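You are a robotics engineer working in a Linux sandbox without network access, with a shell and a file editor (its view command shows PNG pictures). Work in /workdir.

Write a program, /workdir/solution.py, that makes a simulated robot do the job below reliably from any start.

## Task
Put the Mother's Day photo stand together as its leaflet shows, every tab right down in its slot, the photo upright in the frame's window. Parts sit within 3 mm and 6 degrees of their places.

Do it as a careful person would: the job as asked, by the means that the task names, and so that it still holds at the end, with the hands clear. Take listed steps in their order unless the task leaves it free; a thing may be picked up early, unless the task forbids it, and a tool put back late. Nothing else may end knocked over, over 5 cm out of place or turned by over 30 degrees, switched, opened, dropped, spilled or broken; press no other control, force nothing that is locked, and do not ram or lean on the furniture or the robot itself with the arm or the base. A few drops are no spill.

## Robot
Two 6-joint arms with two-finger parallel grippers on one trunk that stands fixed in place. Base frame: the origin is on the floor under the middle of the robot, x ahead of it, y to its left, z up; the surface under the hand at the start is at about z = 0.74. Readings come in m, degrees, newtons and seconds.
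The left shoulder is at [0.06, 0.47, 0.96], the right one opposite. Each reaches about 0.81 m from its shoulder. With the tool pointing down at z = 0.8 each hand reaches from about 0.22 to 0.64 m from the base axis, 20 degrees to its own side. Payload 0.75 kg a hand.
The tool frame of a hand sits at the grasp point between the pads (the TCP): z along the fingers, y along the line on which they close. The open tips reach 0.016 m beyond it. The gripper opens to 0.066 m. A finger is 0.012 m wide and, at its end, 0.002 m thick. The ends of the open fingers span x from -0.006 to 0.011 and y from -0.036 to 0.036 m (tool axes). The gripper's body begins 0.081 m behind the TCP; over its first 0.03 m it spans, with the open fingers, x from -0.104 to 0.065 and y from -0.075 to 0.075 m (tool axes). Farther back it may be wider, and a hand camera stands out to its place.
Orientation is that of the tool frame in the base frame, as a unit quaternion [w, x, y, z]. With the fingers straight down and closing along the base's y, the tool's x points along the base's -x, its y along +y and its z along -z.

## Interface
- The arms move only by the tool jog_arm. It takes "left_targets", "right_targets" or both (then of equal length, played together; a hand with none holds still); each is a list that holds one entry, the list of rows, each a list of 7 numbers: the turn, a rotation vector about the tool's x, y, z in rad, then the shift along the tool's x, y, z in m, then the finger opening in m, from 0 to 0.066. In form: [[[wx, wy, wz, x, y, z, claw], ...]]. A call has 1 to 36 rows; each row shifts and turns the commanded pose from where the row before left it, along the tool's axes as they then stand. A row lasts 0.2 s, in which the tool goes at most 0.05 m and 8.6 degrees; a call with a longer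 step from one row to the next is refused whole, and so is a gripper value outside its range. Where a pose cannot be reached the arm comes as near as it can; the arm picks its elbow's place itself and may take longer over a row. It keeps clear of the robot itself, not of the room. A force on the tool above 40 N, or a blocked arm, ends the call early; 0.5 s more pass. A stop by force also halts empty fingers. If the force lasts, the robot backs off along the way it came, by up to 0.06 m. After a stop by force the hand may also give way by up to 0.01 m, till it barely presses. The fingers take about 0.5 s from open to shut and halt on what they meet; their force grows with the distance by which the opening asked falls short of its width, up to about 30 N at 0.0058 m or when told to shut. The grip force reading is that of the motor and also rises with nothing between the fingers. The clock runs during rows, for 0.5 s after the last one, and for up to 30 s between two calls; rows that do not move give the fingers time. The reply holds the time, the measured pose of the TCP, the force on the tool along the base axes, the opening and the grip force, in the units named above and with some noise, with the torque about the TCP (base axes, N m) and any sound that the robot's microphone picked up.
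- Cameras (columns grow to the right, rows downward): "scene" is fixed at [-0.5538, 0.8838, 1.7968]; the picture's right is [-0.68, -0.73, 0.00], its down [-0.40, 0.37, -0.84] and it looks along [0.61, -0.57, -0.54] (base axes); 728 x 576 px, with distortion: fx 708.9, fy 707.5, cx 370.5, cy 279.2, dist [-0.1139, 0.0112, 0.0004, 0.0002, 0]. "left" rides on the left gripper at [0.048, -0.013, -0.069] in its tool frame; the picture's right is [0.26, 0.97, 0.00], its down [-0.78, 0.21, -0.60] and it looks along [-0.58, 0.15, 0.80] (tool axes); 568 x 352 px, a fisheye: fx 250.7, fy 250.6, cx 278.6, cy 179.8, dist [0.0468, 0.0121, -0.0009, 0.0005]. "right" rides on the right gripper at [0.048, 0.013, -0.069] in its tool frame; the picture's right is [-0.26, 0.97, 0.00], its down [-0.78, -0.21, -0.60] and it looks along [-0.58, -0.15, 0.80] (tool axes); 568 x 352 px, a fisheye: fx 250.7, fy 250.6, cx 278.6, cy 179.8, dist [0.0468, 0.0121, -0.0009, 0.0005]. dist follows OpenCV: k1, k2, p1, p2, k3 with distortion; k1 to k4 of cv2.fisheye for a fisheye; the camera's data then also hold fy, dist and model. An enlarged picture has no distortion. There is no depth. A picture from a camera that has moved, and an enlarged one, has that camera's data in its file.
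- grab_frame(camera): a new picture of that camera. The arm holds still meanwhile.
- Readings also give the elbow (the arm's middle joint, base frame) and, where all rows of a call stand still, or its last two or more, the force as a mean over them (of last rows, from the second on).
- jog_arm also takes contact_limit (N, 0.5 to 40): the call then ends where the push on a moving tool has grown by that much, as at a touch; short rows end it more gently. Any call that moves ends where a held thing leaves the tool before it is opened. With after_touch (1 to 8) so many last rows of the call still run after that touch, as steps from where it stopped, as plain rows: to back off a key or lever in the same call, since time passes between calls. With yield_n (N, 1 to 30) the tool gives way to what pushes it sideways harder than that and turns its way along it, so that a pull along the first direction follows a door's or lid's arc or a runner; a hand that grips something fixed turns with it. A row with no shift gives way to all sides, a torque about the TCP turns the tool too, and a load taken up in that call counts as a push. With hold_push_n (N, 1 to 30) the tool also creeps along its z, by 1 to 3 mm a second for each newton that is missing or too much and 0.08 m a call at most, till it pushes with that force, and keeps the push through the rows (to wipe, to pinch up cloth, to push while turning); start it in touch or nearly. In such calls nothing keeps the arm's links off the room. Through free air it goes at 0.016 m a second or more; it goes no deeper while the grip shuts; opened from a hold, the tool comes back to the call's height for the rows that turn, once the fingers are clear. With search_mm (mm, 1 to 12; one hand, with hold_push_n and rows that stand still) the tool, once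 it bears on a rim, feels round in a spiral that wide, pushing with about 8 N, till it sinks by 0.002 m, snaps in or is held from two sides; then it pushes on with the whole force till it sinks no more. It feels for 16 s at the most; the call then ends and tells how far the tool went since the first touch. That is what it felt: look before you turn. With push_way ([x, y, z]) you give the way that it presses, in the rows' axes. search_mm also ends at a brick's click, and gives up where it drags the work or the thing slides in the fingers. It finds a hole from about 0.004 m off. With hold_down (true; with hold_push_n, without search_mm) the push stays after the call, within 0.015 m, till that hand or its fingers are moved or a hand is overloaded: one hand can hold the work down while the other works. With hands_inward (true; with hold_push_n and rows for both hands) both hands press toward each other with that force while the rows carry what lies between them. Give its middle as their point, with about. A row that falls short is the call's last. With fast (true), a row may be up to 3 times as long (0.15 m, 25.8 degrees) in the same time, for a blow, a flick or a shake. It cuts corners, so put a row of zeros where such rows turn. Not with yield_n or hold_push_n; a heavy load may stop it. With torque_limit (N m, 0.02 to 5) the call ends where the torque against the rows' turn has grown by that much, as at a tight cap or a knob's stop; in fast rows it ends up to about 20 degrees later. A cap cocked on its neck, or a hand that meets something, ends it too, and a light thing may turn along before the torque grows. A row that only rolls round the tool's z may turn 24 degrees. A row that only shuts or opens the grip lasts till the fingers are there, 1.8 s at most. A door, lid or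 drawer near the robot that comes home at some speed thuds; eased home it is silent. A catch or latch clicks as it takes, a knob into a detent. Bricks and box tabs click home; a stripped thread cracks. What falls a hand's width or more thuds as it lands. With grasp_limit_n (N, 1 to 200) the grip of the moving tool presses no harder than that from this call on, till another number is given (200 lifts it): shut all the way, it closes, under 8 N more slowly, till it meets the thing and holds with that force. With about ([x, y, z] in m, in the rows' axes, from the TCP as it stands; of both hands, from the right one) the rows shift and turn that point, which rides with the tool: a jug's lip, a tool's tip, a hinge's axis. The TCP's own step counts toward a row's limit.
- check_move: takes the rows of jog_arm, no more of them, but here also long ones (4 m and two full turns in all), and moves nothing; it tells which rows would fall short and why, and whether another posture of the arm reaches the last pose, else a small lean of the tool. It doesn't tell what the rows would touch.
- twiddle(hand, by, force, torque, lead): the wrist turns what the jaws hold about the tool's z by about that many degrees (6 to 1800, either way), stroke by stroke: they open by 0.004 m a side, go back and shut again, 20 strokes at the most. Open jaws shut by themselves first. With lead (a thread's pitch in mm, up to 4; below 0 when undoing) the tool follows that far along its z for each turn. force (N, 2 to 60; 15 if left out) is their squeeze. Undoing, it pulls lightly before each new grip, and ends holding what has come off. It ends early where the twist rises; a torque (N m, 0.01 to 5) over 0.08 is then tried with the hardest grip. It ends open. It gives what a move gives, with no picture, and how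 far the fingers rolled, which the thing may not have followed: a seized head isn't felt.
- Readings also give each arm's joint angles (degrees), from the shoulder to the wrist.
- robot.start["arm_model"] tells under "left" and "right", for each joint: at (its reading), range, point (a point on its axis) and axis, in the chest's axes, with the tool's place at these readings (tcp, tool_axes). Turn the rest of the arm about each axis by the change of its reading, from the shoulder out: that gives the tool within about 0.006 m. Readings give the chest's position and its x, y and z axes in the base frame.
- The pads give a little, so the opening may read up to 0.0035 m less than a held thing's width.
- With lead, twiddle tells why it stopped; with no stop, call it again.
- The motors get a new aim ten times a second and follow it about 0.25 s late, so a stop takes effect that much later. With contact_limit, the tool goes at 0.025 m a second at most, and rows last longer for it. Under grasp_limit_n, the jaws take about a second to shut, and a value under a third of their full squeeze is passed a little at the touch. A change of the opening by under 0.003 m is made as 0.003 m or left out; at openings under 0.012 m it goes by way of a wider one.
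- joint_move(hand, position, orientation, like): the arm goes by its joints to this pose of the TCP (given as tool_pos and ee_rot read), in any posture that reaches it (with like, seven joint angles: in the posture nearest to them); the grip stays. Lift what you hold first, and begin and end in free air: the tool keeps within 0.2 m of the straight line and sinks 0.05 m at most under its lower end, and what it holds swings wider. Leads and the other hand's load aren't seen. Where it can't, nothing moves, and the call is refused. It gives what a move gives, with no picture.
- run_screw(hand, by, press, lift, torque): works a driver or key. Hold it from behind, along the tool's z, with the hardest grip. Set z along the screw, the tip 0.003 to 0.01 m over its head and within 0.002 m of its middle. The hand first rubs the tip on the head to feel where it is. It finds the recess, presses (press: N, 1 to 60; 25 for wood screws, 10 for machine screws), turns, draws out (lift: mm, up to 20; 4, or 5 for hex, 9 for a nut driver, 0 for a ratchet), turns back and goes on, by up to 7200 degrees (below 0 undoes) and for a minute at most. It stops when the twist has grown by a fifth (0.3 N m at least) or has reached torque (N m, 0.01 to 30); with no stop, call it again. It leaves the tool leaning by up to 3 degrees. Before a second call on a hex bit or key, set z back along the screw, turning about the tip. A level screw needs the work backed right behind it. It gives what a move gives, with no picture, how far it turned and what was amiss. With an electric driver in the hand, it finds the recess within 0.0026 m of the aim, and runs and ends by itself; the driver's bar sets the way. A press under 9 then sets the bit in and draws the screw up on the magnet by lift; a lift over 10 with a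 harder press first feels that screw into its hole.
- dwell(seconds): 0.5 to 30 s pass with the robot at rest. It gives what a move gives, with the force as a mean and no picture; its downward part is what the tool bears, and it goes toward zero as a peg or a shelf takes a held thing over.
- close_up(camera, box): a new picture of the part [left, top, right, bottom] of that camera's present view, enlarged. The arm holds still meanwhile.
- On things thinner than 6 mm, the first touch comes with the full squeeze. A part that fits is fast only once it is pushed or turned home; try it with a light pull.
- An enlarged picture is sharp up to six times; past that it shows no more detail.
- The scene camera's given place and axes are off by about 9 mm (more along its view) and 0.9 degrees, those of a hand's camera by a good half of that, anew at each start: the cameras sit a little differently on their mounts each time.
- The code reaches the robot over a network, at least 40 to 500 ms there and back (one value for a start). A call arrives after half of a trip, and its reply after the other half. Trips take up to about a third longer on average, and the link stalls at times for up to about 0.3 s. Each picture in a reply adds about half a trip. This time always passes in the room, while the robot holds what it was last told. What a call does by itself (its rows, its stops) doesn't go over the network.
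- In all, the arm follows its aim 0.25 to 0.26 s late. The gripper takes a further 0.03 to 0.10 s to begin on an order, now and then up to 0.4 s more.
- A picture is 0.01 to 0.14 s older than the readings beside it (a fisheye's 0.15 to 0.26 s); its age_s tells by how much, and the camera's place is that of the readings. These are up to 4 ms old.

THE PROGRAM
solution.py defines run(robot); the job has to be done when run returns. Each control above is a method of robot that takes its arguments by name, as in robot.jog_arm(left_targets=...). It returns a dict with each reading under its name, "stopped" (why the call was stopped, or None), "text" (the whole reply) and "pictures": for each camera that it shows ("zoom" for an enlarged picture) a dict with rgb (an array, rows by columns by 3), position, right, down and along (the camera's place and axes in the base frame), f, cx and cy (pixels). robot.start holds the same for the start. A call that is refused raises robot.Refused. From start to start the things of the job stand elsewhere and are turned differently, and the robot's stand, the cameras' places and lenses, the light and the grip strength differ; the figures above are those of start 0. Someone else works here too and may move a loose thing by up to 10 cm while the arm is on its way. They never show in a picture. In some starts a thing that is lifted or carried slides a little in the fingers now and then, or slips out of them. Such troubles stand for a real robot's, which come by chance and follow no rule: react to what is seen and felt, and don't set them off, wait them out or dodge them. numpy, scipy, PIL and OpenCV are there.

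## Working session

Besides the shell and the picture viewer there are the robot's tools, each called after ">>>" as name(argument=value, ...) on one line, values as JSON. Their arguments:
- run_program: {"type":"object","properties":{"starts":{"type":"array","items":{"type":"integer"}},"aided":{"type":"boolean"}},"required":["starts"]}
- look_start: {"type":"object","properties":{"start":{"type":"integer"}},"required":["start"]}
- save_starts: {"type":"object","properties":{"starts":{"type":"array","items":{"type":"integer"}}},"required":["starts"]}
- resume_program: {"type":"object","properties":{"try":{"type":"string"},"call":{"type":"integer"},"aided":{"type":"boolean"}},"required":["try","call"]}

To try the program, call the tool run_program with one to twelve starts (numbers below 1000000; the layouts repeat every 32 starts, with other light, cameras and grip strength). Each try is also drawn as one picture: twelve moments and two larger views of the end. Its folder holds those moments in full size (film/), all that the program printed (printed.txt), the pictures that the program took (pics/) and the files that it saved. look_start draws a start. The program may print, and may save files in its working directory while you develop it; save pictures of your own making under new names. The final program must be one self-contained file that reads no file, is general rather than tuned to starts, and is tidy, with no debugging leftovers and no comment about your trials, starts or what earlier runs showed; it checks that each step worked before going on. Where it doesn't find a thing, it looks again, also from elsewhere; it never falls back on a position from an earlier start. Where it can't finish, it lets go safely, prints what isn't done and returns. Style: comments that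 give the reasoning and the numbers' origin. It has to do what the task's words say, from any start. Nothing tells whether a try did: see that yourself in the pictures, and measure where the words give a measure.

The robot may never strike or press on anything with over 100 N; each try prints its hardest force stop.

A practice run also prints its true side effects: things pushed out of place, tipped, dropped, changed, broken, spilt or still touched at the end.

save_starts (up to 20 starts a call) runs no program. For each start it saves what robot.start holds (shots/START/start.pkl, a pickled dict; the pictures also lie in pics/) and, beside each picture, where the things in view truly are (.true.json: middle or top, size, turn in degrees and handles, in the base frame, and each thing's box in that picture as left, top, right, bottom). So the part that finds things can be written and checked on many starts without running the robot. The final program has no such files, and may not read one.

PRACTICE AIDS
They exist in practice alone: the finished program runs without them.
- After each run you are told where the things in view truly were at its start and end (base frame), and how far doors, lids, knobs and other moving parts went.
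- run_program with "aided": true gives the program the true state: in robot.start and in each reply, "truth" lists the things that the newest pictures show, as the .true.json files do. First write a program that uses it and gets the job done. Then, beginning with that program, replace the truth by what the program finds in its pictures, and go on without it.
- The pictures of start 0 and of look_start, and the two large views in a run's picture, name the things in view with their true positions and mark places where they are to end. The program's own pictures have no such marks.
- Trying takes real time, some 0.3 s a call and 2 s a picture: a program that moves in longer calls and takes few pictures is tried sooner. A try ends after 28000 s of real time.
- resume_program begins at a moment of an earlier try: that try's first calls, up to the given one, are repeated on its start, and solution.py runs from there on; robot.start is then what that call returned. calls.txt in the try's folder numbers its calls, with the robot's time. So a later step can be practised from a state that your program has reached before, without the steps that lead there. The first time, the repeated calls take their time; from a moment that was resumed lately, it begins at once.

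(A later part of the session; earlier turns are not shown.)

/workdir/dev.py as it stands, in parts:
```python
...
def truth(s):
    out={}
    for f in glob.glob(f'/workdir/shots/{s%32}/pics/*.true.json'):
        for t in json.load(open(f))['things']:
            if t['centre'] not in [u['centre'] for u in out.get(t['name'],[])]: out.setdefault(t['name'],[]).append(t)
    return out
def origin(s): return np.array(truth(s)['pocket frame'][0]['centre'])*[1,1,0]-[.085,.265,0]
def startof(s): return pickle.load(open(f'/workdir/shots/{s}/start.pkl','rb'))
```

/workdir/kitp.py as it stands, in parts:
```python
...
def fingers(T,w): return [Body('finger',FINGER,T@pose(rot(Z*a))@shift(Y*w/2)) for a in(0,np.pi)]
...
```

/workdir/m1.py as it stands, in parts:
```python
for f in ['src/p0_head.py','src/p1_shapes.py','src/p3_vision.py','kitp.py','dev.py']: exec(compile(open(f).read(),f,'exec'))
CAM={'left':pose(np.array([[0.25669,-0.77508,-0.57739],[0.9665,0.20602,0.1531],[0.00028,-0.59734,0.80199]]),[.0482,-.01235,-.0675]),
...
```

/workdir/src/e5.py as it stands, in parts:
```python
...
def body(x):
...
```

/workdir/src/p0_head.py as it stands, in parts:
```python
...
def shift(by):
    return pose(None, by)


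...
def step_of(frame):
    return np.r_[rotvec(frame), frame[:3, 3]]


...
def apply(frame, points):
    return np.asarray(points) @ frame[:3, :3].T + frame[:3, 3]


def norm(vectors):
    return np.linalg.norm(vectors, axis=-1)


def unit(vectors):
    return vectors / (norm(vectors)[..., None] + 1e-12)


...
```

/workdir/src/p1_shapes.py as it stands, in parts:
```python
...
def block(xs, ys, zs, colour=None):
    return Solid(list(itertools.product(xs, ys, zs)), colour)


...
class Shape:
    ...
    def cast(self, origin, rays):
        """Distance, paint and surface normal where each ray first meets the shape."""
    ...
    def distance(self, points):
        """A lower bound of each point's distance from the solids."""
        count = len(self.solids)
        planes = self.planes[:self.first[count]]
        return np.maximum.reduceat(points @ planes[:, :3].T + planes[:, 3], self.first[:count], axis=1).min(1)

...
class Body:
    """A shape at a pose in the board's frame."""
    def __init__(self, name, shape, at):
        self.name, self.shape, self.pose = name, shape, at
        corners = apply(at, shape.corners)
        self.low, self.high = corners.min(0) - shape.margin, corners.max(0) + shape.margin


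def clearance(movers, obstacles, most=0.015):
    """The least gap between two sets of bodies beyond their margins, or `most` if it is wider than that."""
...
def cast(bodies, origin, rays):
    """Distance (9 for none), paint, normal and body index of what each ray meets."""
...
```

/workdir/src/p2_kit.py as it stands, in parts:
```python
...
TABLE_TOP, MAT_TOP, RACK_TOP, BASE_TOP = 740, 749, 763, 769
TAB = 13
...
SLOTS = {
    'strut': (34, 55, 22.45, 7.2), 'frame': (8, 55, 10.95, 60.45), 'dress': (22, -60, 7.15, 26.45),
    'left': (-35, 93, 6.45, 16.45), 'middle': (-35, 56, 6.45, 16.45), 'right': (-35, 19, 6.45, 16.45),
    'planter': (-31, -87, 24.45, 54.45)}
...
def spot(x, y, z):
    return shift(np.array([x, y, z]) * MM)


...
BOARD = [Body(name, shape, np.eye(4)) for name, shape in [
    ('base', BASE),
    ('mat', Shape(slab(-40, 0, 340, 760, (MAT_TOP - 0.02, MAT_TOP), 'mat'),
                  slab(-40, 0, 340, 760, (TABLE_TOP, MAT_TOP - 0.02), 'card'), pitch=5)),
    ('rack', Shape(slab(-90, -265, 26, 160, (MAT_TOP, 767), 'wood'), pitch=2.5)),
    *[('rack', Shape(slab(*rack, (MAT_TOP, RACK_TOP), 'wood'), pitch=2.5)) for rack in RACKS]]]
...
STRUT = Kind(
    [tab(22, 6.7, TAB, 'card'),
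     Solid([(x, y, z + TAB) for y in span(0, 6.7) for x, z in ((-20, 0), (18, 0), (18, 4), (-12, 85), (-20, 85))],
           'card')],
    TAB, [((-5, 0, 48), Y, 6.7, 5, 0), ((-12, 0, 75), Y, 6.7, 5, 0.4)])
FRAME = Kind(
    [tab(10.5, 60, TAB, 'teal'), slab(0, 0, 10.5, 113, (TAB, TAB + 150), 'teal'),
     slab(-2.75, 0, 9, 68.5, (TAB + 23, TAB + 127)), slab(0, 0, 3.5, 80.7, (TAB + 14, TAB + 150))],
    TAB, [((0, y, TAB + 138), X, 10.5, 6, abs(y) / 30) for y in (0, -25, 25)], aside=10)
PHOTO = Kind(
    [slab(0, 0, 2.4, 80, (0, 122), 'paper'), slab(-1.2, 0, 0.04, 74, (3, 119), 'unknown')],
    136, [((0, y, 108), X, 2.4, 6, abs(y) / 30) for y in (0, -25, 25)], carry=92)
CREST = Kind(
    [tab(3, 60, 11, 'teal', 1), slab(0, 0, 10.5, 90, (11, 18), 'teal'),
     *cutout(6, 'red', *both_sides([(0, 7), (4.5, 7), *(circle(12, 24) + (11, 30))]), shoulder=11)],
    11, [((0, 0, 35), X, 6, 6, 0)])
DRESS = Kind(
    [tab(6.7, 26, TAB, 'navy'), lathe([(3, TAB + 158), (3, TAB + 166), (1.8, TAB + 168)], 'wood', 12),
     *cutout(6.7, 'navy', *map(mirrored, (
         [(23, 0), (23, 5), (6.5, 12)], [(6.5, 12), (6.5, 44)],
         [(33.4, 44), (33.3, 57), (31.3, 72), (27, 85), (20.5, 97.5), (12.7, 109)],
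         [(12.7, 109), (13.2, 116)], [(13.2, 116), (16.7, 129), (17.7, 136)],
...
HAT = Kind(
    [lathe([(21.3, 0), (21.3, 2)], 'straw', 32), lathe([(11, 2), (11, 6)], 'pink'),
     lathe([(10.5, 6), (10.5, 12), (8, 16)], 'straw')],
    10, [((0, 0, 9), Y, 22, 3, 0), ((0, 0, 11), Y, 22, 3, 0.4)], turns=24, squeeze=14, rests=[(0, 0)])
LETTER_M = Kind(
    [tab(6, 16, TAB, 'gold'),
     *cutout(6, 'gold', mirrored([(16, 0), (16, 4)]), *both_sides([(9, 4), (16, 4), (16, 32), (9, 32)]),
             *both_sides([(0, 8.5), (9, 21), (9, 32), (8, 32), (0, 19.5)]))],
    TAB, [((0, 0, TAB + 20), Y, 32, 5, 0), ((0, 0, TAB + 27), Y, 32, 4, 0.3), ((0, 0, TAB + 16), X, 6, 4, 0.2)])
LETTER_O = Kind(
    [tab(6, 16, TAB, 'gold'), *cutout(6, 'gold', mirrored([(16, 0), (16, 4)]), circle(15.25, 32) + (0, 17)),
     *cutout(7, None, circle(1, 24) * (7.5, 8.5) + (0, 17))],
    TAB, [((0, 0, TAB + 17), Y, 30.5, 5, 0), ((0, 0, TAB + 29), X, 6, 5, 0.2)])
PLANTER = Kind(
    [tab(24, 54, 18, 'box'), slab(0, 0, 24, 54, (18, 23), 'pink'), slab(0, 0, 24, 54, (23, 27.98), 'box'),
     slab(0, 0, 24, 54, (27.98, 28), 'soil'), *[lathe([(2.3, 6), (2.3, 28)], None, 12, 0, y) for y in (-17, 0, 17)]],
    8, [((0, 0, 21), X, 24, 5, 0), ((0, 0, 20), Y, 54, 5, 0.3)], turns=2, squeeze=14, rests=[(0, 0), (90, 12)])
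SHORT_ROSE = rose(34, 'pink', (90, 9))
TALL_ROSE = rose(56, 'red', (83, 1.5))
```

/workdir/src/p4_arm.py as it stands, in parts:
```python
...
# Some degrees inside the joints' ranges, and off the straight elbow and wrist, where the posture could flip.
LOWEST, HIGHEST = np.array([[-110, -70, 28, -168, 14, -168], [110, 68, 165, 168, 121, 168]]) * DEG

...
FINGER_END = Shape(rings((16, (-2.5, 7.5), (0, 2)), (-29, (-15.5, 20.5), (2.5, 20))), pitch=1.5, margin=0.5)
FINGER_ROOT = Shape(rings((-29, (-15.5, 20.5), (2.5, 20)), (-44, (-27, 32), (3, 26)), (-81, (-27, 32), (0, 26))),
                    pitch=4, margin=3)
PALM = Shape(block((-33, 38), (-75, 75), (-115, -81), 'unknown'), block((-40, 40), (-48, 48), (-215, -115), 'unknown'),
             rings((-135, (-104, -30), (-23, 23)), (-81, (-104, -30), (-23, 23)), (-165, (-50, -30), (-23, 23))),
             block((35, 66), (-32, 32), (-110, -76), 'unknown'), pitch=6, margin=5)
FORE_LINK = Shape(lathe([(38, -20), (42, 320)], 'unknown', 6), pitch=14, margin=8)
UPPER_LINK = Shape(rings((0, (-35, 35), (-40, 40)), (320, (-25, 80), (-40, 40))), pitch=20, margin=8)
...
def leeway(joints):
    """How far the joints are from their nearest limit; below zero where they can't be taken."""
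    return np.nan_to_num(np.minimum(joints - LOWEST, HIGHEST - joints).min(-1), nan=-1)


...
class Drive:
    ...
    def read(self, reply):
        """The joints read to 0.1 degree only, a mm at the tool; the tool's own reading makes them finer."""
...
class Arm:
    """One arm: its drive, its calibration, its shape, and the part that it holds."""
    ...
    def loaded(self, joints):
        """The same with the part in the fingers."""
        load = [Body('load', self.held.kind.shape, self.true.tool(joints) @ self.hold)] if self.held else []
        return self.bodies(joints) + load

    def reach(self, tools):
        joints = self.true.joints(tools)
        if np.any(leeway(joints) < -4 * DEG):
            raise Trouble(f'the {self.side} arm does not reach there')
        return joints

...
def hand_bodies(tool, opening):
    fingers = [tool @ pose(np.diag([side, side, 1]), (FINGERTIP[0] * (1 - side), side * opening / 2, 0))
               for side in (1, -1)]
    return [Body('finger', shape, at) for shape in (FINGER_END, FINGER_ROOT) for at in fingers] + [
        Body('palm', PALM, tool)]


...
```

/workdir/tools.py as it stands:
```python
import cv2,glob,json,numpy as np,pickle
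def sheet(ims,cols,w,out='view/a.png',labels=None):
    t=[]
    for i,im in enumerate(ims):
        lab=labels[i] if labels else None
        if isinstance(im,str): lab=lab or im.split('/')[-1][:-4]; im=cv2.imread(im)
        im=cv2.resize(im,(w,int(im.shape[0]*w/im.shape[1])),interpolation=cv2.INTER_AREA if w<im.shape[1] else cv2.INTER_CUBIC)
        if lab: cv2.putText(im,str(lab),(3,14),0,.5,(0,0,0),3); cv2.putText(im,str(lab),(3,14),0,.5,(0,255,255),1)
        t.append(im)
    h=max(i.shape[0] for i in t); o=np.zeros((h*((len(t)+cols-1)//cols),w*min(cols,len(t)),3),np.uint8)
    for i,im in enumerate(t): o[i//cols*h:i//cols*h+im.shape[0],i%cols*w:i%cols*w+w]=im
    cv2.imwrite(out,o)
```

```bash
cd /workdir && python3 - <<'E'
s=open('src/p1_shapes.py').read()
s=s.replace('''        self.name, self.shape, self.pose = name, shape, at
        corners = apply(at, shape.corners)
        self.low, self.high = corners.min(0) - shape.margin, corners.max(0) + shape.margin
''','''        self.name, self.shape = name, shape
        self.put(at)

    def put(self, at):
        self.pose, corners = at, apply(at, self.shape.corners)
        self.low, self.high = corners.min(0) - self.shape.margin, corners.max(0) + self.shape.margin
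''')
open('src/p1_shapes.py','w').write(s)
s=open('src/p4_arm.py').read()
s=s.replace("self.held.kind.shape","self.held.shape")
open('src/p4_arm.py','w').write(s)
E
cat >> src/p2_kit.py <<'E'


class Part(Body):
    """A part of the kit, with the socket that it belongs in and the one that it is in."""

    def __init__(self, name, kind, home, rack=None):
        super().__init__(name, kind.shape, np.eye(4) if rack is None else spot(*rack))
        self.kind, self.home, self.socket = kind, home, None
        self.racked = self.known = rack is not None

    @property
    def middle(self):
        return apply(self.pose, self.kind.middle)


class Socket:
    """A place for a part: its pose in the host's frame when it is about to go in. Without a host it is a place
    on the mat."""

    def __init__(self, host, at):
        self.host, self.at = host, at

    def pose(self, sunk=0.0):
        return self.host.pose @ self.at @ shift(-Z * sunk) if self.host else shift(-Z * min(sunk, 0)) @ self.at


def slot(name, yaw=0):
    return Socket(BOARD[0], spot(*SLOTS[name][:2], BASE_TOP) @ pose(rot(Z * yaw * DEG)))


def kit():
    """The parts in the leaflet's order. Those that come in a rack stand there as they will in the stand."""
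    racked = RACK_TOP - TAB
    frame = Part('frame', FRAME, slot('frame'), (85, 265, racked))
    dress = Part('dress form', DRESS, slot('dress'), (85, -235, racked))
    planter = Part('planter', PLANTER, slot('planter'))
    pocket = Socket(frame, spot(0, 0, TAB + 150))
    return [Part('strut', STRUT, slot('strut'), (70, -335, racked)),
            frame,
            Part('photo', PHOTO, pocket, (0, 265, MAT_TOP)),
            Part('heart crest', CREST, pocket, (-85, 265, RACK_TOP - 11)),
            dress,
            Part('hat', HAT, Socket(dress, spot(0, 0, TAB + 168))),
            # The O goes first: there is no room for fingers round it between the two Ms.
            Part('letter O', LETTER_O, slot('middle'), (-5, -330, racked)),
            Part('left letter M', LETTER_M, slot('left'), (-5, -265, racked)),
            Part('right letter M', LETTER_M, slot('right'), (-5, -200, racked)),
            planter,
            Part('left short rose', SHORT_ROSE, Socket(planter, spot(0, 17, 28))),
            Part('right short rose', SHORT_ROSE, Socket(planter, spot(0, -17, 28))),
            Part('tall rose', TALL_ROSE, Socket(planter, spot(0, 0, 28)))]
E
cat > src/p5_plan.py <<'E'


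# ---------------------------------------------------------------- planning

class Leg:
    """One pick and put: the arm, the grip, the socket, and for each end the part's turn and the opening."""

    def __init__(self, arm, grip, socket, turns, openings):
        self.arm, self.grip, self.socket, self.turns, self.openings = arm, grip, socket, turns, openings


class Plan:
    """The cheapest way to bring a part home: directly, or by way of one or two stops at which it is gripped anew,
    since no one grip or arm serves for every pair of places.

    `costs` holds a cost for each place, turn of the part, grip and arm. At first it tells only of reach. The
    slower check for room is made just for the entries of the cheapest way, till that way holds good."""

    def __init__(self, part, stops, arms, obstacles, obstacles_at_pick=None):
        kind = part.kind
        self.kind, self.arms, self.sockets = kind, arms, [None, part.home, *stops]
        self.obstacles = [obstacles_at_pick or obstacles] + [obstacles] * (len(stops) + 1)
        self.places = np.array([part.pose] + [socket.pose(kind.carry) for socket in self.sockets[1:]])
        self.tools = (self.places[:, None] @ kind.turns)[:, :, None] @ np.array([grip.tool for grip in kind.grips])
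        self.rises = np.r_[0.04, kind.carry + 0.03, [0.04] * len(stops)]
        self.costs = np.stack([self.reach_costs(arm) for arm in arms], -1)
        self.openings = {}
        # A further stop costs about as much as an awkward grip, and one in a slot twice that.
        self.tolls = np.array([0, 0] + [3 if stop.host else 1.5 for stop in stops])
        self.direct = obstacles_at_pick is None
        self.best = self.costs.min(1).reshape(len(self.places), -1)
        self.links = np.array([(self.best + row).min(1) for row in self.best])
        while True:
            self.cost, entries = self.cheapest()
            unchecked = [entry for entry in entries if entry not in self.openings]
            if not unchecked:
                break
            self.check(min(unchecked))
        self.legs = [Leg(arms[put[3]], kind.grips[put[2]], self.sockets[put[0]], kind.turns[[pick[1], put[1]]],
                         (self.openings[pick], self.openings[put])) for pick, put in zip(entries[::2], entries[1::2])]

    def reach_costs(self, arm):
        raised = self.tools.copy()
        raised[..., 2, 3] += self.rises[:, None, None]
        joints = arm.true.joints(np.array([self.tools, raised]))
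        room = leeway(joints).min(0)
        outline = np.vstack([apply(body.pose, body.shape.corners) for body in hand_bodies(np.eye(4), 0.02)])
        lowest = (self.tools[..., 2, :3] @ outline.T).min(-1) + self.tools[..., 2, 3]
        cost = (np.exp(-room.clip(0) / (5 * DEG)) + np.exp((30 * DEG - joints[0, ..., 2]) / (18 * DEG))
                + 10 * self.tools[..., 2, 1] ** 2 + np.array([grip.cost for grip in self.kind.grips]) / 2)
        return np.where((room > 0) & (lowest > TABLE_TOP * MM), cost, np.inf)

    def cheapest(self):
        first, last = self.links[0] + self.tolls, self.links[1] + self.tolls
        first[:2] = last[:2] = np.inf
        single, double = first + self.links[1], first[:, None] + self.links + last
        cost, stops = min((self.links[0, 1] if self.direct else np.inf, ()), (single.min(), (single.argmin(),)),
                          (double.min(), divmod(double.argmin(), len(first))))
        entries = []
        for ends in zip((0, *stops), (*stops, 1)) if np.isfinite(cost) else ():
            grip, arm = divmod(self.best[list(ends)].sum(0).argmin(), len(self.arms))
            entries += [(place, self.costs[place, :, grip, arm].argmin(), grip, arm) for place in ends]
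        return cost, entries

    def check(self, entry):
        """Adds the cost of scant room, and chooses the opening that leaves the fingers most on both sides."""
        place, turn, grip, arm = entry
        tool, width, obstacles = self.tools[entry[:3]], self.kind.grips[grip].width, self.obstacles[place]
        part = [Body('part', self.kind.shape, self.places[place] @ self.kind.turns[turn])]
        room, opening = -1, width
        if clearance(hand_bodies(tool, width + 3 * MM), part + obstacles, 0) >= 0:
            room, opening = max((clearance(hand_bodies(tool, opening), obstacles, (opening - width) / 2), opening)
                                for opening in np.minimum(width + np.array([4, 6, 9, 13, 18]) * MM, 0.066))
        for rise in np.arange(0, self.rises[place], 0.012):
            if room > 0:
                bodies = self.arms[arm].bodies(self.arms[arm].true.joints(shift(Z * rise) @ tool), opening)
                room = clearance(bodies, part + obstacles, room)
        self.openings[entry] = opening
        self.costs[entry] += 2.5 * np.exp(-room / (1.5 * MM)) if room > 0 else np.inf
        self.best[place] = self.costs[place].min(0).ravel()
        self.links[place] = self.links[:, place] = (self.best + self.best[place]).min(1)


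def viewpoints(arm, target, distances, heights, random, count=120):
    """Places from which the arm's camera can look at a point, each with the postures that do it. `heights` is
    the range of degrees above the level. The point is kept 12 degrees over the picture's middle, clear of the
    fingers."""
    height, round_about = random.uniform(*heights, count) * DEG, random.uniform(0, 2 * np.pi, count)
    rolls = random.uniform(0, 1, (count, 1)) + np.arange(0, 360, 20) * DEG
    angles = np.stack(np.broadcast_arrays(round_about[:, None], np.pi / 2 + height[:, None], rolls), -1)
    turns = Rotation.from_euler('ZYZ', angles.reshape(-1, 3)).as_matrix().reshape(count, -1, 3, 3)
    places = target - turns[:, 0, :, 2] * random.uniform(*distances, (count, 1))
    cameras = np.zeros(turns.shape[:2] + (4, 4)) + np.eye(4)
    cameras[..., :3, :3], cameras[..., :3, 3] = turns @ rot(-12 * DEG * X), places[:, None]
    joints = arm.true.joints(cameras @ inv(arm.true.lens))
    usable = leeway(joints) > 4 * DEG
    return [(place, postures[good]) for place, postures, good in zip(places, joints, usable) if good.any()]


def in_sight(place, points, bodies):
    """Which of the points show from a place."""
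    return cast(bodies, place, unit(points - place))[0] > norm(points - place) - 2 * MM
E
cat > ld.py <<'E'
import glob
for f in sorted(glob.glob('/workdir/src/p[0-9]*.py'))+['/workdir/dev.py']: exec(compile(open(f).read(),f,'exec'))
E
cat >> dev.py <<'E'
class Fake:
    def __init__(s,n): s.start=startof(n)
def truepose(t,kind,O):
    c=np.array(t['centre'])-O; y=t['yaw']*DEG
    if kind in(SHORT_ROSE,TALL_ROSE): R=rot(Z*(y-np.pi/2))@rot(Y*t['tilt']*DEG)
    elif kind is PLANTER: R=rot(Z*(y+np.pi/2))@rot(Y*t['tilt']*DEG*(t['tilt']>60))
    else: R=np.eye(3)
    return pose(R,c-R@kind.middle)
E
cat > t1.py <<'E'
exec(open('ld.py').read())
for s in range(32):
    r=Fake(s); O=origin(s); a=[Arm(r,h,shift(O)) for h in('left','right')]
    if s<3: print([step_of(x.true.lens)/np.r_[[DEG]*3,[MM]*3] for x in a],[ (x.true.joints(x.tool)-x.joints).max() for x in a])
    t=truth(s); print(s,[(n[:5],*np.round((np.array(u['centre'])-O)*1000).astype(int).tolist(),int(u['yaw']),u['tilt']) for n in('little sun hat','matchbox planter','short paper rose','tall paper rose') for u in t.get(n,[])])
for sh in(FINGER_END,FINGER_ROOT,PALM,FORE_LINK,UPPER_LINK,FRAME.shape,HAT.shape): print(len(sh.dots),end=' ')
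E
time python3 t1.py
```

```text
[array([-31.14, -24.  ,  72.42,  48.31, -12.45, -67.58]), array([-25.72, -33.36, 100.86,  47.93,  13.57, -69.56])] [np.float64(1.2212453270876722e-15), np.float64(4.689608076868801e-15)]
0 [('littl', -103, 2, 757, -91, 0), ('match', -160, -154, 763, 150, 0), ('short', 36, -156, 758, 113, 86), ('short', -139, -45, 758, 59, 86), ('tall ', -126, -325, 755, -25, 83)]
[array([-31.09, -23.92,  72.39,  48.11, -12.36, -67.53]), array([-25.59, -33.38, 100.88,  48.21,  13.69, -69.58])] [np.float64(2.670118900288676e-16), np.float64(4.440892098500626e-16)]
1 [('littl', -184, 205, 757, 50, 0), ('match', -113, 7, 763, -2, 0), ('short', -86, -477, 749, 173, 86), ('short', -171, -138, 758, 179, 86), ('tall ', 115, -100, 755, -17, 83)]
[array([-31.1 , -23.94,  72.46,  48.33, -12.17, -67.35]), array([-25.63, -33.4 , 100.96,  48.09,  13.71, -69.53])] [np.float64(3.608224830031759e-16), np.float64(4.440892098500626e-16)]
2 [('littl', -104, -164, 757, 166, 0), ('match', -138, 198, 763, -125, 0), ('short', -225, -29, 749, 4, 86), ('short', 80, -368, 758, -82, 86), ('tall ', -107, -65, 755, 171, 83)]
3 [('littl', -218, 189, 755, -175, 20), ('match', -159, -406, 752, -172, 90), ('short', -195, -25, 758, -4, 86), ('short', -134, -293, 758, -8, 86), ('tall ', -36, -193, 755, -175, 83)]
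4 [('littl', -5, 180, 757, 157, 0), ('match', -203, 90, 763, -38, 0), ('short', 106, -41, 758, -149, 86), ('short', 122, -98, 753, 96, 96), ('tall ', 42, -200, 755, -15, 83)]
5 [('littl', -199, 240, 757, -132, 0), ('match', -97, 72, 763, -166, 0), ('short', 116, -83, 758, -83, 86), ('short', 170, -344, 749, 149, 86), ('tall ', -78, -160, 755, 58, 83)]
6 [('littl', 102, -49, 757, 179, 0), ('match', -141, -154, 763, 175, 0), ('short', 39, -198, 758, -46, 86), ('short', -157, 48, 758, -25, 86), ('tall ', -49, -322, 755, 167, 83)]
7 [('littl', -117, -140, 757, -158, 0), ('match', -163, -62, 763, 47, 0), ('short', -115, -374, 758, -89, 86), ('short', -140, -231, 758, 121, 86), ('tall ', -133, -284, 755, -31, 83)]
8 [('littl', -97, -35, 757, -177, 0), ('match', -187, -113, 763, 161, 0), ('short', -150, 56, 758, 113, 86), ('short', -123, -350, 758, -146, 86), ('tall ', 79, -385, 751, -118, 91)]
9 [('littl', -203, 11, 757, 69, 0), ('match', -196, -208, 763, -145, 0), ('short', -229, -88, 765, 11, 152), ('short', -103, -156, 758, -130, 86), ('tall ', -61, -174, 755, 47, 83)]
10 [('littl', -73, -166, 758, -94, 2), ('match', 101, -53, 763, -129, 0), ('short', 92, -169, 758, 67, 86), ('short', 50, -256, 758, -141, 86), ('tall ', -54, -241, 755, 10, 83)]
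11 [('littl', -160, 147, 757, -81, 0), ('match', -114, -10, 763, -147, 0), ('short', -121, 58, 758, -94, 86), ('short', 92, -21, 758, -14, 86), ('tall ', 120, -248, 755, 164, 83)]
12 [('littl', -185, -89, 757, -112, 0), ('match', -147, 184, 763, 110, 0), ('short', -45, -373, 754, 171, 68), ('short', -174, -171, 758, 98, 86), ('tall ', 172, -386, 747, 142, 82)]
13 [('littl', -218, -150, 755, 104, 20), ('match', -136, 205, 763, 179, 0), ('short', -52, -368, 758, -89, 86), ('short', -31, -162, 758, -179, 86), ('tall ', -116, -342, 755, 29, 83)]
14 [('littl', -99, 175, 757, 122, 0), ('match', -138, 47, 763, 31, 0), ('short', 119, -265, 758, 162, 86), ('short', 69, -372, 758, 96, 86), ('tall ', -98, -116, 755, 124, 83)]
15 [('littl', -101, 66, 757, -53, 0), ('match', -200, -64, 763, -162, 0), ('short', 91, -122, 758, -34, 86), ('short', 133, -298, 753, -60, 64), ('tall ', 139, -221, 746, -28, 83)]
16 [('littl', -206, 59, 757, -53, 0), ('match', -128, -355, 763, -97, 0), ('short', -54, -333, 775, -77, 180), ('short', -153, -237, 758, 148, 86), ('tall ', -154, -171, 755, 21, 83)]
17 [('littl', -155, -179, 757, 97, 0), ('match', -224, 9, 760, 9, 13), ('short', -161, 66, 758, 67, 86), ('short', -192, -252, 758, 160, 86), ('tall ', 39, -239, 755, 179, 83)]
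18 [('littl', 40, 227, 757, 178, 0), ('match', -198, 60, 763, 29, 0), ('short', -220, -60, 758, -95, 87), ('short', 121, 0, 758, -110, 86), ('tall ', -159, -197, 755, 100, 83)]
19 [('littl', -167, 92, 757, -86, 0), ('match', -130, -387, 761, -45, 18), ('short', -164, -314, 758, -90, 86), ('short', 30, -215, 758, -7, 86), ('tall ', -169, -258, 755, 2, 83)]
20 [('littl', -156, 159, 757, 50, 0), ('match', -191, -70, 763, 119, 0), ('short', 98, -148, 758, -109, 86), ('short', 41, -257, 758, 168, 86), ('tall ', -180, -336, 755, -116, 83)]
21 [('littl', 95, -58, 757, 7, 0), ('match', -151, -395, 760, -124, 13), ('short', -48, -239, 758, -152, 86), ('short', -177, -323, 758, 128, 86), ('tall ', -193, -121, 754, -91, 80)]
22 [('littl', -184, 105, 757, 99, 0), ('match', -153, -271, 763, -109, 0), ('short', -180, -84, 774, 52, 152), ('short', -55, -250, 758, 13, 86), ('tall ', -153, -68, 755, -126, 83)]
23 [('littl', -143, 29, 757, -71, 0), ('match', -191, -273, 763, -91, 0), ('short', -20, -325, 765, 180, 106), ('short', 114, -28, 758, 154, 86), ('tall ', -211, -155, 751, -118, 91)]
24 [('littl', -141, 313, 757, -167, 0), ('match', -128, -17, 763, 51, 0), ('short', -203, -252, 758, 172, 86), ('short', -144, -226, 758, 146, 86), ('tall ', -131, -318, 755, 18, 83)]
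25 [('littl', -162, 148, 757, -117, 0), ('match', -97, 75, 763, -139, 0), ('short', -186, -136, 758, -28, 86), ('short', -188, -286, 758, 95, 86), ('tall ', -51, -202, 755, 1, 83)]
26 [('littl', -158, 150, 757, 103, 0), ('match', 56, 172, 763, 12, 0), ('short', -62, -162, 758, 174, 86), ('short', -89, -376, 758, -115, 86), ('tall ', -161, -381, 752, -148, 73)]
27 [('littl', -188, 19, 757, -58, 0), ('match', -238, 183, 752, 74, 90), ('short', -117, -293, 758, -177, 86), ('short', 123, -251, 758, 33, 49), ('tall ', 112, -122, 755, 152, 83)]
28 [('littl', -36, 179, 757, 129, 0), ('match', -128, -30, 763, -78, 0), ('short', -180, -176, 758, 101, 86), ('short', 99, -377, 751, 37, 92), ('tall ', -122, -368, 751, -4, 91)]
29 [('littl', 104, 39, 757, -173, 0), ('match', -99, 130, 763, -176, 0), ('short', -58, -254, 758, 178, 86), ('short', -171, -300, 758, -39, 86), ('tall ', 117, -67, 754, -68, 78)]
30 [('littl', -176, -21, 757, 109, 0), ('match', -102, 56, 763, -148, 0), ('short', -69, -169, 758, 64, 86), ('short', -118, -226, 758, -27, 86), ('tall ', -55, -260, 755, 36, 83)]
31 [('littl', 102, 87, 757, -5, 0), ('match', -151, 65, 763, -118, 0), ('short', -119, -7, 758, -23, 86), ('short', -211, 21, 751, -131, 91), ('tall ', 107, -281, 755, -45, 83)]
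322 165 562 107 65 3700 317 
real	0m0.807s
user	0m0.845s
sys	0m0.069s
```

```bash
cd /workdir && cat >> src/p5_plan.py <<'E'


def stops_for(part, parts, obstacles):
    """Where a part can be left for a moment: in an empty slot that fits, or in the open on the mat."""
    spare = {STRUT: [slot('dress', 90), slot('dress', -90)],
             LETTER_O: [slot('right')], LETTER_M: [slot('right')]}.get(part.kind, [])
    stops = [stop for stop in spare if all(norm(other.pose[:2, 3] - stop.pose()[:2, 3]) > 0.01 for other in parts)]
    standing = [body for body in obstacles if body.high[2] > (MAT_TOP + 1) * MM]
    points = np.array(list(itertools.product(range(-160, -95, 15), range(-300, 301, 15), [MAT_TOP + 5]))) * MM
    room = np.min([body.shape.distance(apply(inv(body.pose), points)) for body in standing], 0)
    for _ in range(3):
        index = (room.clip(0, 0.065) - np.abs(points[:, 1]) / 10).argmax()
        if room[index] > norm(part.shape.high - part.shape.low) / 2 + 5 * MM:
            for rest, yaw in itertools.product(part.kind.rests, range(0, 360, 360 if part.kind is HAT else 30)):
                lying = pose(rot(Z * yaw * DEG)) @ rest
                middle = apply(lying, part.kind.middle)
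                stops.append(Socket(None, shift([*(points[index] - middle)[:2], MAT_TOP * MM]) @ lying))
        room[norm(points - points[index]) < 0.07] = -1
    return stops
E
cat > t2.py <<'E'
exec(open('ld.py').read())
import sys
NAMES={'little sun hat':['hat'],'matchbox planter':['planter'],'short paper rose':['left short rose','right short rose'],'tall paper rose':['tall rose']}
def desc(p,part):
    out=[]
    for l in p.legs:
        T=l.socket.pose()@l.turns[1]@l.grip.tool; out.append(f"{l.arm.side[0]}{np.degrees(np.arccos(-T[2,2])):.0f}/{l.grip.width*1000:.0f}")
    return f"{part.name.split()[-1][:3]}:{'>'.join(out)}({p.cost:.1f})"
for s in map(int,sys.argv[1:]) if sys.argv[1:] else range(32):
    r=Fake(s); O=origin(s); arms=[Arm(r,h,shift(O)) for h in('left','right')]; P=kit(); by={p.name:p for p in P}; t=truth(s)
    for n,l in NAMES.items():
        for m,u in zip(l,t[n]): by[m].put(truepose(u,by[m].kind,O))
    fixed=BOARD+ROOM+[Body('deck',DECK,shift(-O)),Body('leaflet',LEAFLET,spot(165,0,740))]
    out=[];t0=time.time()
    for p in P:
        ob=fixed+[q for q in P if q is not p]; pl=Plan(p,stops_for(p,P,ob),arms,ob); out.append(desc(pl,p)); p.put(p.home.pose(p.kind.depth))
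    print(s,O[:2]*1000,' '.join(out),f'{time.time()-t0:.0f}s',flush=True)
E
export OMP_NUM_THREADS=1; python3 t2.py 0 9 10 22
```

```text
0 [502.  -6.] str:r15/7>l60/7(8.0) fra:l45/10(0.5) pho:l45/2(0.4) cre:l45/6(0.4) for:r45/7(0.6) hat:r30/22(1.2) O:r45/30(1.6) M:r23/32>l23/32(7.6) M:r30/32(1.9) pla:r45/24(0.3) ros:r30/20>l68/20(5.7) ros:r75/20(0.8) ros:r38/20(0.6) 2s
9 [552.  -6.] str:(inf) fra:l60/10(1.2) pho:l68/2(0.8) cre:l60/6(0.7) for:r52/7(1.5) hat:r38/22(1.4) O:r52/30>l45/30(4.8) M:r45/32>l30/32(8.9) M:r45/32(2.7) pla:r38/24(0.6) ros:r23/20>r68/20(7.0) ros:r38/20(0.6) ros:r82/20(1.7) 1s
10 [402.  -6.] str:r45/7(0.9) fra:l23/10(0.2) pho:l23/2(0.2) cre:l30/6(0.2) for:r45/7(0.4) hat:r8/22(0.8) O:r38/30(0.9) M:r38/32(2.8) M:r23/32(1.5) pla:(inf) ros:r0/20>r60/20(4.1) ros:r68/20(0.7) ros:r52/20(0.6) 2s
22 [ 552. -106.] str:r30/7(1.6) fra:l68/10(2.9) pho:l82/2(2.3) cre:(inf) for:r45/7(1.0) hat:r23/22(1.1) O:(inf) M:r23/32(2.5) M:r23/32(1.5) pla:r45/24(0.4) ros:r15/20>r60/20(5.1) ros:r52/20(0.6) ros:r30/20(0.6) 2s
```

```bash
cd /workdir && cat >> dev.py <<'E'
def why(pl,place,n=12):
    """list IK-feasible entries at a place with the limiting pair"""
    pl.rc=getattr(pl,'rc',None) if hasattr(pl,'rc') else np.stack([pl.reach_costs(a) for a in pl.arms],-1); c=pl.rc[place]; out=[]
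    for i in np.argsort(c.ravel())[:n]:
        t,g,a=np.unravel_index(i,c.shape)
        if not np.isfinite(c[t,g,a]): break
        T=pl.tools[place,t,g]; gr=pl.kind.grips[g]; arm=pl.arms[a]; q=arm.true.joints(T)
        m=min((clearance([b],[o]),b.name,o.name) for b in arm.bodies(q,gr.width+.006) for o in pl.obstacles[place]+[Body('part',pl.kind.shape,pl.places[place]@pl.kind.turns[t])])
        out.append(f"  {arm.side[0]} g{g} w{gr.width*1000:.0f} z{T[:3,2]} x{T[:3,0]} c{c[t,g,a]:.1f} {m[0]*1000:.1f} {m[1]}/{m[2]}")
    print('\n'.join(out))
E
sed -i 's/; p.put(p.home.pose(p.kind.depth))/\n        if os.environ.get("W")==p.name:\n            for i in map(int,os.environ["PL"].split()): print("place",i); why(pl,i,int(os.environ.get("N",10)))\n        p.put(p.home.pose(p.kind.depth))/' t2.py
export OMP_NUM_THREADS=1; W=strut PL="0 1 2" python3 t2.py 0;  W=strut PL="1" python3 t2.py 9; W="heart crest" PL="1" python3 t2.py 22;  W="letter O" PL="0 1" python3 t2.py 22
```

```text
place 0
  r g44 w7 z[ 0.26  0.   -0.97] x[-0.97  0.   -0.26] c0.1 2.0 finger/part
  r g46 w7 z[ 0.13  0.   -0.99] x[-0.99  0.   -0.13] c0.1 -0.6 palm/dress form
  r g42 w7 z[ 0.38  0.   -0.92] x[-0.92  0.   -0.38] c0.1 2.0 finger/part
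  r g48 w7 z[ 0.  0. -1.] x[-1.  0.  0.] c0.1 -1.9 palm/dress form
  r g43 w7 z[ 0.38  0.   -0.92] x[0.92 0.   0.38] c0.1 2.0 finger/part
  r g33 w7 z[ 0.87  0.   -0.5 ] x[0.5  0.   0.87] c0.2 -9.8 palm/rack
  r g50 w7 z[-0.13  0.   -0.99] x[-0.99  0.    0.13] c0.2 -1.6 palm/dress form
  r g140 w7 z[ 0.26  0.   -0.97] x[-0.97  0.   -0.26] c0.3 2.5 finger/part
  r g142 w7 z[ 0.13  0.   -0.99] x[-0.99  0.   -0.13] c0.3 2.5 finger/part
  r g138 w7 z[ 0.38  0.   -0.92] x[-0.92  0.   -0.38] c0.3 2.5 finger/part
place 1
  l g37 w7 z[ 0.71  0.   -0.71] x[0.71 0.   0.71] c0.2 2.5 finger/part
  l g36 w7 z[ 0.71  0.   -0.71] x[-0.71  0.   -0.71] c0.2 2.5 finger/part
  l g39 w7 z[ 0.61  0.   -0.79] x[0.79 0.   0.61] c0.3 2.5 finger/part
  l g35 w7 z[ 0.79  0.   -0.61] x[0.61 0.   0.79] c0.3 2.5 finger/part
  l g38 w7 z[ 0.61  0.   -0.79] x[-0.79  0.   -0.61] c0.3 2.5 finger/part
  l g34 w7 z[ 0.79  0.   -0.61] x[-0.61  0.   -0.79] c0.3 2.5 finger/part
  l g32 w7 z[ 0.87  0.   -0.5 ] x[-0.5   0.   -0.87] c0.3 2.5 finger/part
  l g33 w7 z[ 0.87  0.   -0.5 ] x[0.5  0.   0.87] c0.3 2.5 finger/part
  l g41 w7 z[ 0.5   0.   -0.87] x[0.87 0.   0.5 ] c0.3 2.1 finger/part
  l g40 w7 z[ 0.5   0.   -0.87] x[-0.87  0.   -0.5 ] c0.3 2.1 finger/part
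place 2
  r g39 w7 z[ 0.    0.61 -0.79] x[0.   0.79 0.61] c0.2 2.5 finger/part
  r g37 w7 z[ 0.    0.71 -0.71] x[0.   0.71 0.71] c0.2 -3.7 palm/right letter M
  r g38 w7 z[ 0.    0.61 -0.79] x[-0.   -0.79 -0.61] c0.2 2.5 finger/part
  r g36 w7 z[ 0.    0.71 -0.71] x[-0.   -0.71 -0.71] c0.2 2.5 finger/part
  r g41 w7 z[ 0.    0.5  -0.87] x[0.   0.87 0.5 ] c0.3 2.1 finger/part
  r g35 w7 z[ 0.    0.79 -0.61] x[0.   0.61 0.79] c0.3 -4.0 palm/right letter M
  r g34 w7 z[ 0.    0.79 -0.61] x[-0.   -0.61 -0.79] c0.3 2.5 finger/part
  r g40 w7 z[ 0.    0.5  -0.87] x[-0.   -0.87 -0.5 ] c0.3 2.1 finger/part
  r g32 w7 z[ 0.    0.87 -0.5 ] x[-0.   -0.5  -0.87] c0.3 2.5 finger/part
  r g33 w7 z[ 0.    0.87 -0.5 ] x[0.   0.5  0.87] c0.3 -10.2 palm/rack
0 [502.  -6.] str:r15/7>l60/7(8.0) fra:l45/10(0.5) pho:l45/2(0.4) cre:l45/6(0.4) for:r45/7(0.6) hat:r30/22(1.2) O:r45/30(1.6) M:r23/32>l23/32(7.6) M:r30/32(1.9) pla:r45/24(0.3) ros:r30/20>l68/20(5.7) ros:r75/20(0.8) ros:r38/20(0.6) 2s
place 1
  l g35 w7 z[ 0.79  0.   -0.61] x[0.61 0.   0.79] c0.4 2.5 finger/part
  l g34 w7 z[ 0.79  0.   -0.61] x[-0.61  0.   -0.79] c0.4 2.5 finger/part
  l g32 w7 z[ 0.87  0.   -0.5 ] x[-0.5   0.   -0.87] c0.5 2.5 finger/part
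  l g37 w7 z[ 0.71  0.   -0.71] x[0.71 0.   0.71] c0.5 2.5 finger/part
  l g33 w7 z[ 0.87  0.   -0.5 ] x[0.5  0.   0.87] c0.5 2.5 finger/part
  l g36 w7 z[ 0.71  0.   -0.71] x[-0.71  0.   -0.71] c0.5 2.5 finger/part
  l g30 w7 z[ 0.92  0.   -0.38] x[-0.38  0.   -0.92] c0.5 2.5 finger/part
  l g131 w7 z[ 0.79  0.   -0.61] x[0.61 0.   0.79] c0.5 2.5 finger/part
  l g130 w7 z[ 0.79  0.   -0.61] x[-0.61  0.   -0.79] c0.6 2.5 finger/part
  l g31 w7 z[ 0.92  0.   -0.38] x[0.38 0.   0.92] c0.6 -9.1 palm/mat
9 [552.  -6.] str:(inf) fra:l60/10(1.2) pho:l68/2(0.8) cre:l60/6(0.7) for:r52/7(1.5) hat:r38/22(1.4) O:r52/30>l45/30(4.8) M:r45/32>l30/32(8.9) M:r45/32(2.7) pla:r38/24(0.6) ros:r23/20>r68/20(7.0) ros:r38/20(0.6) ros:r82/20(1.7) 1s
place 1
  r g64 w6 z[ 0.    0.87 -0.5 ] x[0.   0.5  0.87] c0.4 2.5 finger/part
  r g66 w6 z[ 0.    0.92 -0.38] x[0.   0.38 0.92] c0.4 2.5 finger/part
  r g67 w6 z[ 0.    0.92 -0.38] x[ 0.   -0.38 -0.92] c0.4 2.5 finger/part
  r g65 w6 z[ 0.    0.87 -0.5 ] x[ 0.   -0.5  -0.87] c0.4 2.5 finger/part
  r g68 w6 z[ 0.    0.97 -0.26] x[0.   0.26 0.97] c0.5 2.5 finger/part
  r g69 w6 z[ 0.    0.97 -0.26] x[ 0.   -0.26 -0.97] c0.5 2.5 finger/part
  r g62 w6 z[ 0.    0.79 -0.61] x[0.   0.61 0.79] c0.5 2.5 finger/part
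  r g63 w6 z[ 0.    0.79 -0.61] x[ 0.   -0.61 -0.79] c0.5 2.5 finger/part
  r g71 w6 z[ 0.    0.99 -0.13] x[ 0.   -0.13 -0.99] c0.5 0.3 finger/part
  r g70 w6 z[ 0.    0.99 -0.13] x[0.   0.13 0.99] c0.5 0.3 finger/part
22 [ 552. -106.] str:r30/7(1.6) fra:l68/10(2.9) pho:l82/2(2.3) cre:(inf) for:r45/7(1.0) hat:r23/22(1.1) O:(inf) M:r23/32(2.5) M:r23/32(1.5) pla:r45/24(0.4) ros:r15/20>r60/20(5.1) ros:r52/20(0.6) ros:r30/20(0.6) 1s
place 0
  r g46 w30 z[ 0.13  0.   -0.99] x[-0.99  0.   -0.13] c0.0 2.8 finger/part
  r g44 w30 z[ 0.26  0.   -0.97] x[-0.97  0.   -0.26] c0.1 2.8 finger/part
  r g48 w30 z[ 0.  0. -1.] x[-1.  0.  0.] c0.1 2.8 finger/part
  r g50 w30 z[-0.13  0.   -0.99] x[-0.99  0.    0.13] c0.1 2.8 finger/part
  r g144 w6 z[ 0.  0. -1.] x[0. 1. 0.] c0.2 2.5 finger/part
  r g145 w6 z[ 0.  0. -1.] x[ 0. -1.  0.] c0.2 2.5 finger/part
  r g146 w6 z[ 0.    0.13 -0.99] x[0.   0.99 0.13] c0.2 2.5 finger/part
  r g147 w6 z[ 0.    0.13 -0.99] x[ 0.   -0.99 -0.13] c0.2 2.5 finger/part
  r g142 w6 z[ 0.   -0.13 -0.99] x[ 0.    0.99 -0.13] c0.2 2.5 finger/part
  r g143 w6 z[ 0.   -0.13 -0.99] x[ 0.   -0.99  0.13] c0.2 2.5 finger/part
place 1
  r g39 w30 z[ 0.61  0.   -0.79] x[0.79 0.   0.61] c0.2 2.7 finger/part
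  r g37 w30 z[ 0.71  0.   -0.71] x[0.71 0.   0.71] c0.2 2.8 finger/part
  r g36 w30 z[ 0.71  0.   -0.71] x[-0.71  0.   -0.71] c0.2 2.8 finger/part
  r g38 w30 z[ 0.61  0.   -0.79] x[-0.79  0.   -0.61] c0.2 2.7 finger/part
  r g41 w30 z[ 0.5   0.   -0.87] x[0.87 0.   0.5 ] c0.3 2.7 finger/part
  r g35 w30 z[ 0.79  0.   -0.61] x[0.61 0.   0.79] c0.3 2.8 finger/part
  r g34 w30 z[ 0.79  0.   -0.61] x[-0.61  0.   -0.79] c0.3 2.8 finger/part
  r g40 w30 z[ 0.5   0.   -0.87] x[-0.87  0.   -0.5 ] c0.3 -7.5 palm/heart crest
  r g32 w30 z[ 0.87  0.   -0.5 ] x[-0.5   0.   -0.87] c0.3 2.7 finger/part
  r g156 w6 z[ 0.    0.71 -0.71] x[0.   0.71 0.71] c0.4 -7.8 palm/frame
22 [ 552. -106.] str:r30/7(1.6) fra:l68/10(2.9) pho:l82/2(2.3) cre:(inf) for:r45/7(1.0) hat:r23/22(1.1) O:(inf) M:r23/32(2.5) M:r23/32(1.5) pla:r45/24(0.4) ros:r15/20>r60/20(5.1) ros:r52/20(0.6) ros:r30/20(0.6) 1s
```

```bash
cd /workdir && python3 - <<'E'
s=open('src/p2_kit.py').read()
s=s.replace("((-12, 0, 75), Y, 6.7, 5, 0.4)])","((-12, 0, 75), Y, 6.7, 5, 0.4), ((-15, 0, 89), Y, 6.7, 4, 0.7)])")
s=s.replace("11, [((0, 0, 35), X, 6, 6, 0)])","11, [((0, 0, 35), X, 6, 6, 0), ((0, 15, 42), X, 6, 5, 0.6), ((0, -15, 42), X, 6, 5, 0.6)])")
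open('src/p2_kit.py','w').write(s)
s=open('src/p4_arm.py').read()
s=s.replace("[[-110, -70, 28, -168, 14, -168], [110, 68, 165, 168, 121, 168]]","[[-110, -70, 28, -170, 10, -171], [110, 68, 165, 170, 121, 171]]")
s=s.replace("block((35, 66), (-32, 32), (-110, -76), 'unknown')","block((35, 65), (-30, 30), (-108, -79), 'unknown')")
open('src/p4_arm.py','w').write(s)
E
export OMP_NUM_THREADS=1; python3 t2.py 0 6 7 9 10 12 14 20 22 30
```

```text
0 [502.  -6.] str:r60/7(2.4) fra:l45/10(0.5) pho:l45/2(0.4) cre:l45/6(0.4) for:r45/7(0.6) hat:r23/22(1.2) O:r45/30(1.4) M:r30/32>l23/32(7.5) M:r30/32(1.9) pla:r45/24(0.3) ros:r30/20>l68/20(5.3) ros:r75/20(0.8) ros:r38/20(0.6) 1s
6 [452.  -6.] str:r52/7(1.3) fra:l30/10(0.3) pho:l38/2(0.3) cre:l30/6(0.2) for:r45/7(0.4) hat:r52/22(3.4) O:r45/30(0.8) M:r23/32>l23/32(7.0) M:r23/32(1.6) pla:r30/24(0.4) ros:r82/20(4.3) ros:r60/20(3.2) ros:r82/20(1.2) 1s
7 [452. -56.] str:r23/7(0.8) fra:l38/10(0.4) pho:l45/2(0.3) cre:l38/6(0.3) for:r45/7(0.4) hat:r8/22(0.8) O:r23/30(0.9) M:r23/32(2.0) M:r23/32(1.4) pla:r30/54(0.6) ros:r60/20(1.5) ros:r75/20(1.9) ros:r60/20(0.8) 2s
9 [552.  -6.] str:(inf) fra:l60/10(1.2) pho:l68/2(0.8) cre:l60/6(0.7) for:r52/7(1.5) hat:r38/22(1.4) O:r52/30>l45/30(4.7) M:r45/32>l30/32(8.8) M:r45/32(2.6) pla:r38/24(0.6) ros:r23/20>r68/20(6.9) ros:r30/20(0.5) ros:r82/20(1.7) 1s
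10 [402.  -6.] str:r45/7(0.7) fra:l23/10(0.2) pho:l23/2(0.2) cre:l23/6(0.2) for:r45/7(0.4) hat:r8/22(0.8) O:r38/30(0.7) M:r38/32(2.7) M:r23/32(1.4) pla:(inf) ros:r0/20>r60/20(4.1) ros:r68/20(0.7) ros:r52/20(0.6) 2s
12 [552. -56.] str:r60/7(1.6) fra:l68/10(1.6) pho:l68/2(1.5) cre:l68/6(0.9) for:r45/7(1.1) hat:r30/22(1.2) O:r45/30(1.2) M:r52/32(3.7) M:r23/32(1.8) pla:r52/54(2.0) ros:r52/20(0.8) ros:r60/20(0.6) ros:r30/20>r38/20(6.7) 1s
14 [ 452. -106.] str:r23/7(0.4) fra:l45/10(0.5) pho:l52/2(0.5) cre:l52/6(0.5) for:r45/7(0.4) hat:r23/22(1.0) O:r45/30(1.3) M:r23/32(1.8) M:r23/32(1.4) pla:r30/24(0.5) ros:r82/20(1.7) ros:r75/20(3.1) ros:r90/20(2.7) 1s
20 [ 502. -106.] str:r23/7(0.6) fra:l60/10(0.9) pho:l68/2(0.8) cre:l60/6(0.8) for:r45/7(0.5) hat:r23/22(1.0) O:r23/30(1.0) M:r23/32(1.7) M:r23/32(1.4) pla:r45/24(0.3) ros:r82/20(1.5) ros:r75/20(1.3) ros:r75/20(1.0) 1s
22 [ 552. -106.] str:r30/7(1.4) fra:l68/10(2.9) pho:l82/2(2.3) cre:l75/6(2.2) for:r45/7(1.0) hat:r23/22(1.1) O:r45/30(1.3) M:r30/32(2.4) M:r23/32(1.5) pla:r45/24(0.4) ros:r15/20>r60/20(5.1) ros:r52/20(0.6) ros:r30/20(0.6) 1s
30 [502. -56.] str:r52/7(1.0) fra:l52/10(0.6) pho:l60/2(0.6) cre:l52/6(0.5) for:r45/7(0.5) hat:r23/22(1.0) O:r45/30(0.6) M:r45/32(2.6) M:r23/32(1.5) pla:r30/24(0.4) ros:r60/20(0.6) ros:r45/20(0.5) ros:r90/20(2.8) 1s
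```

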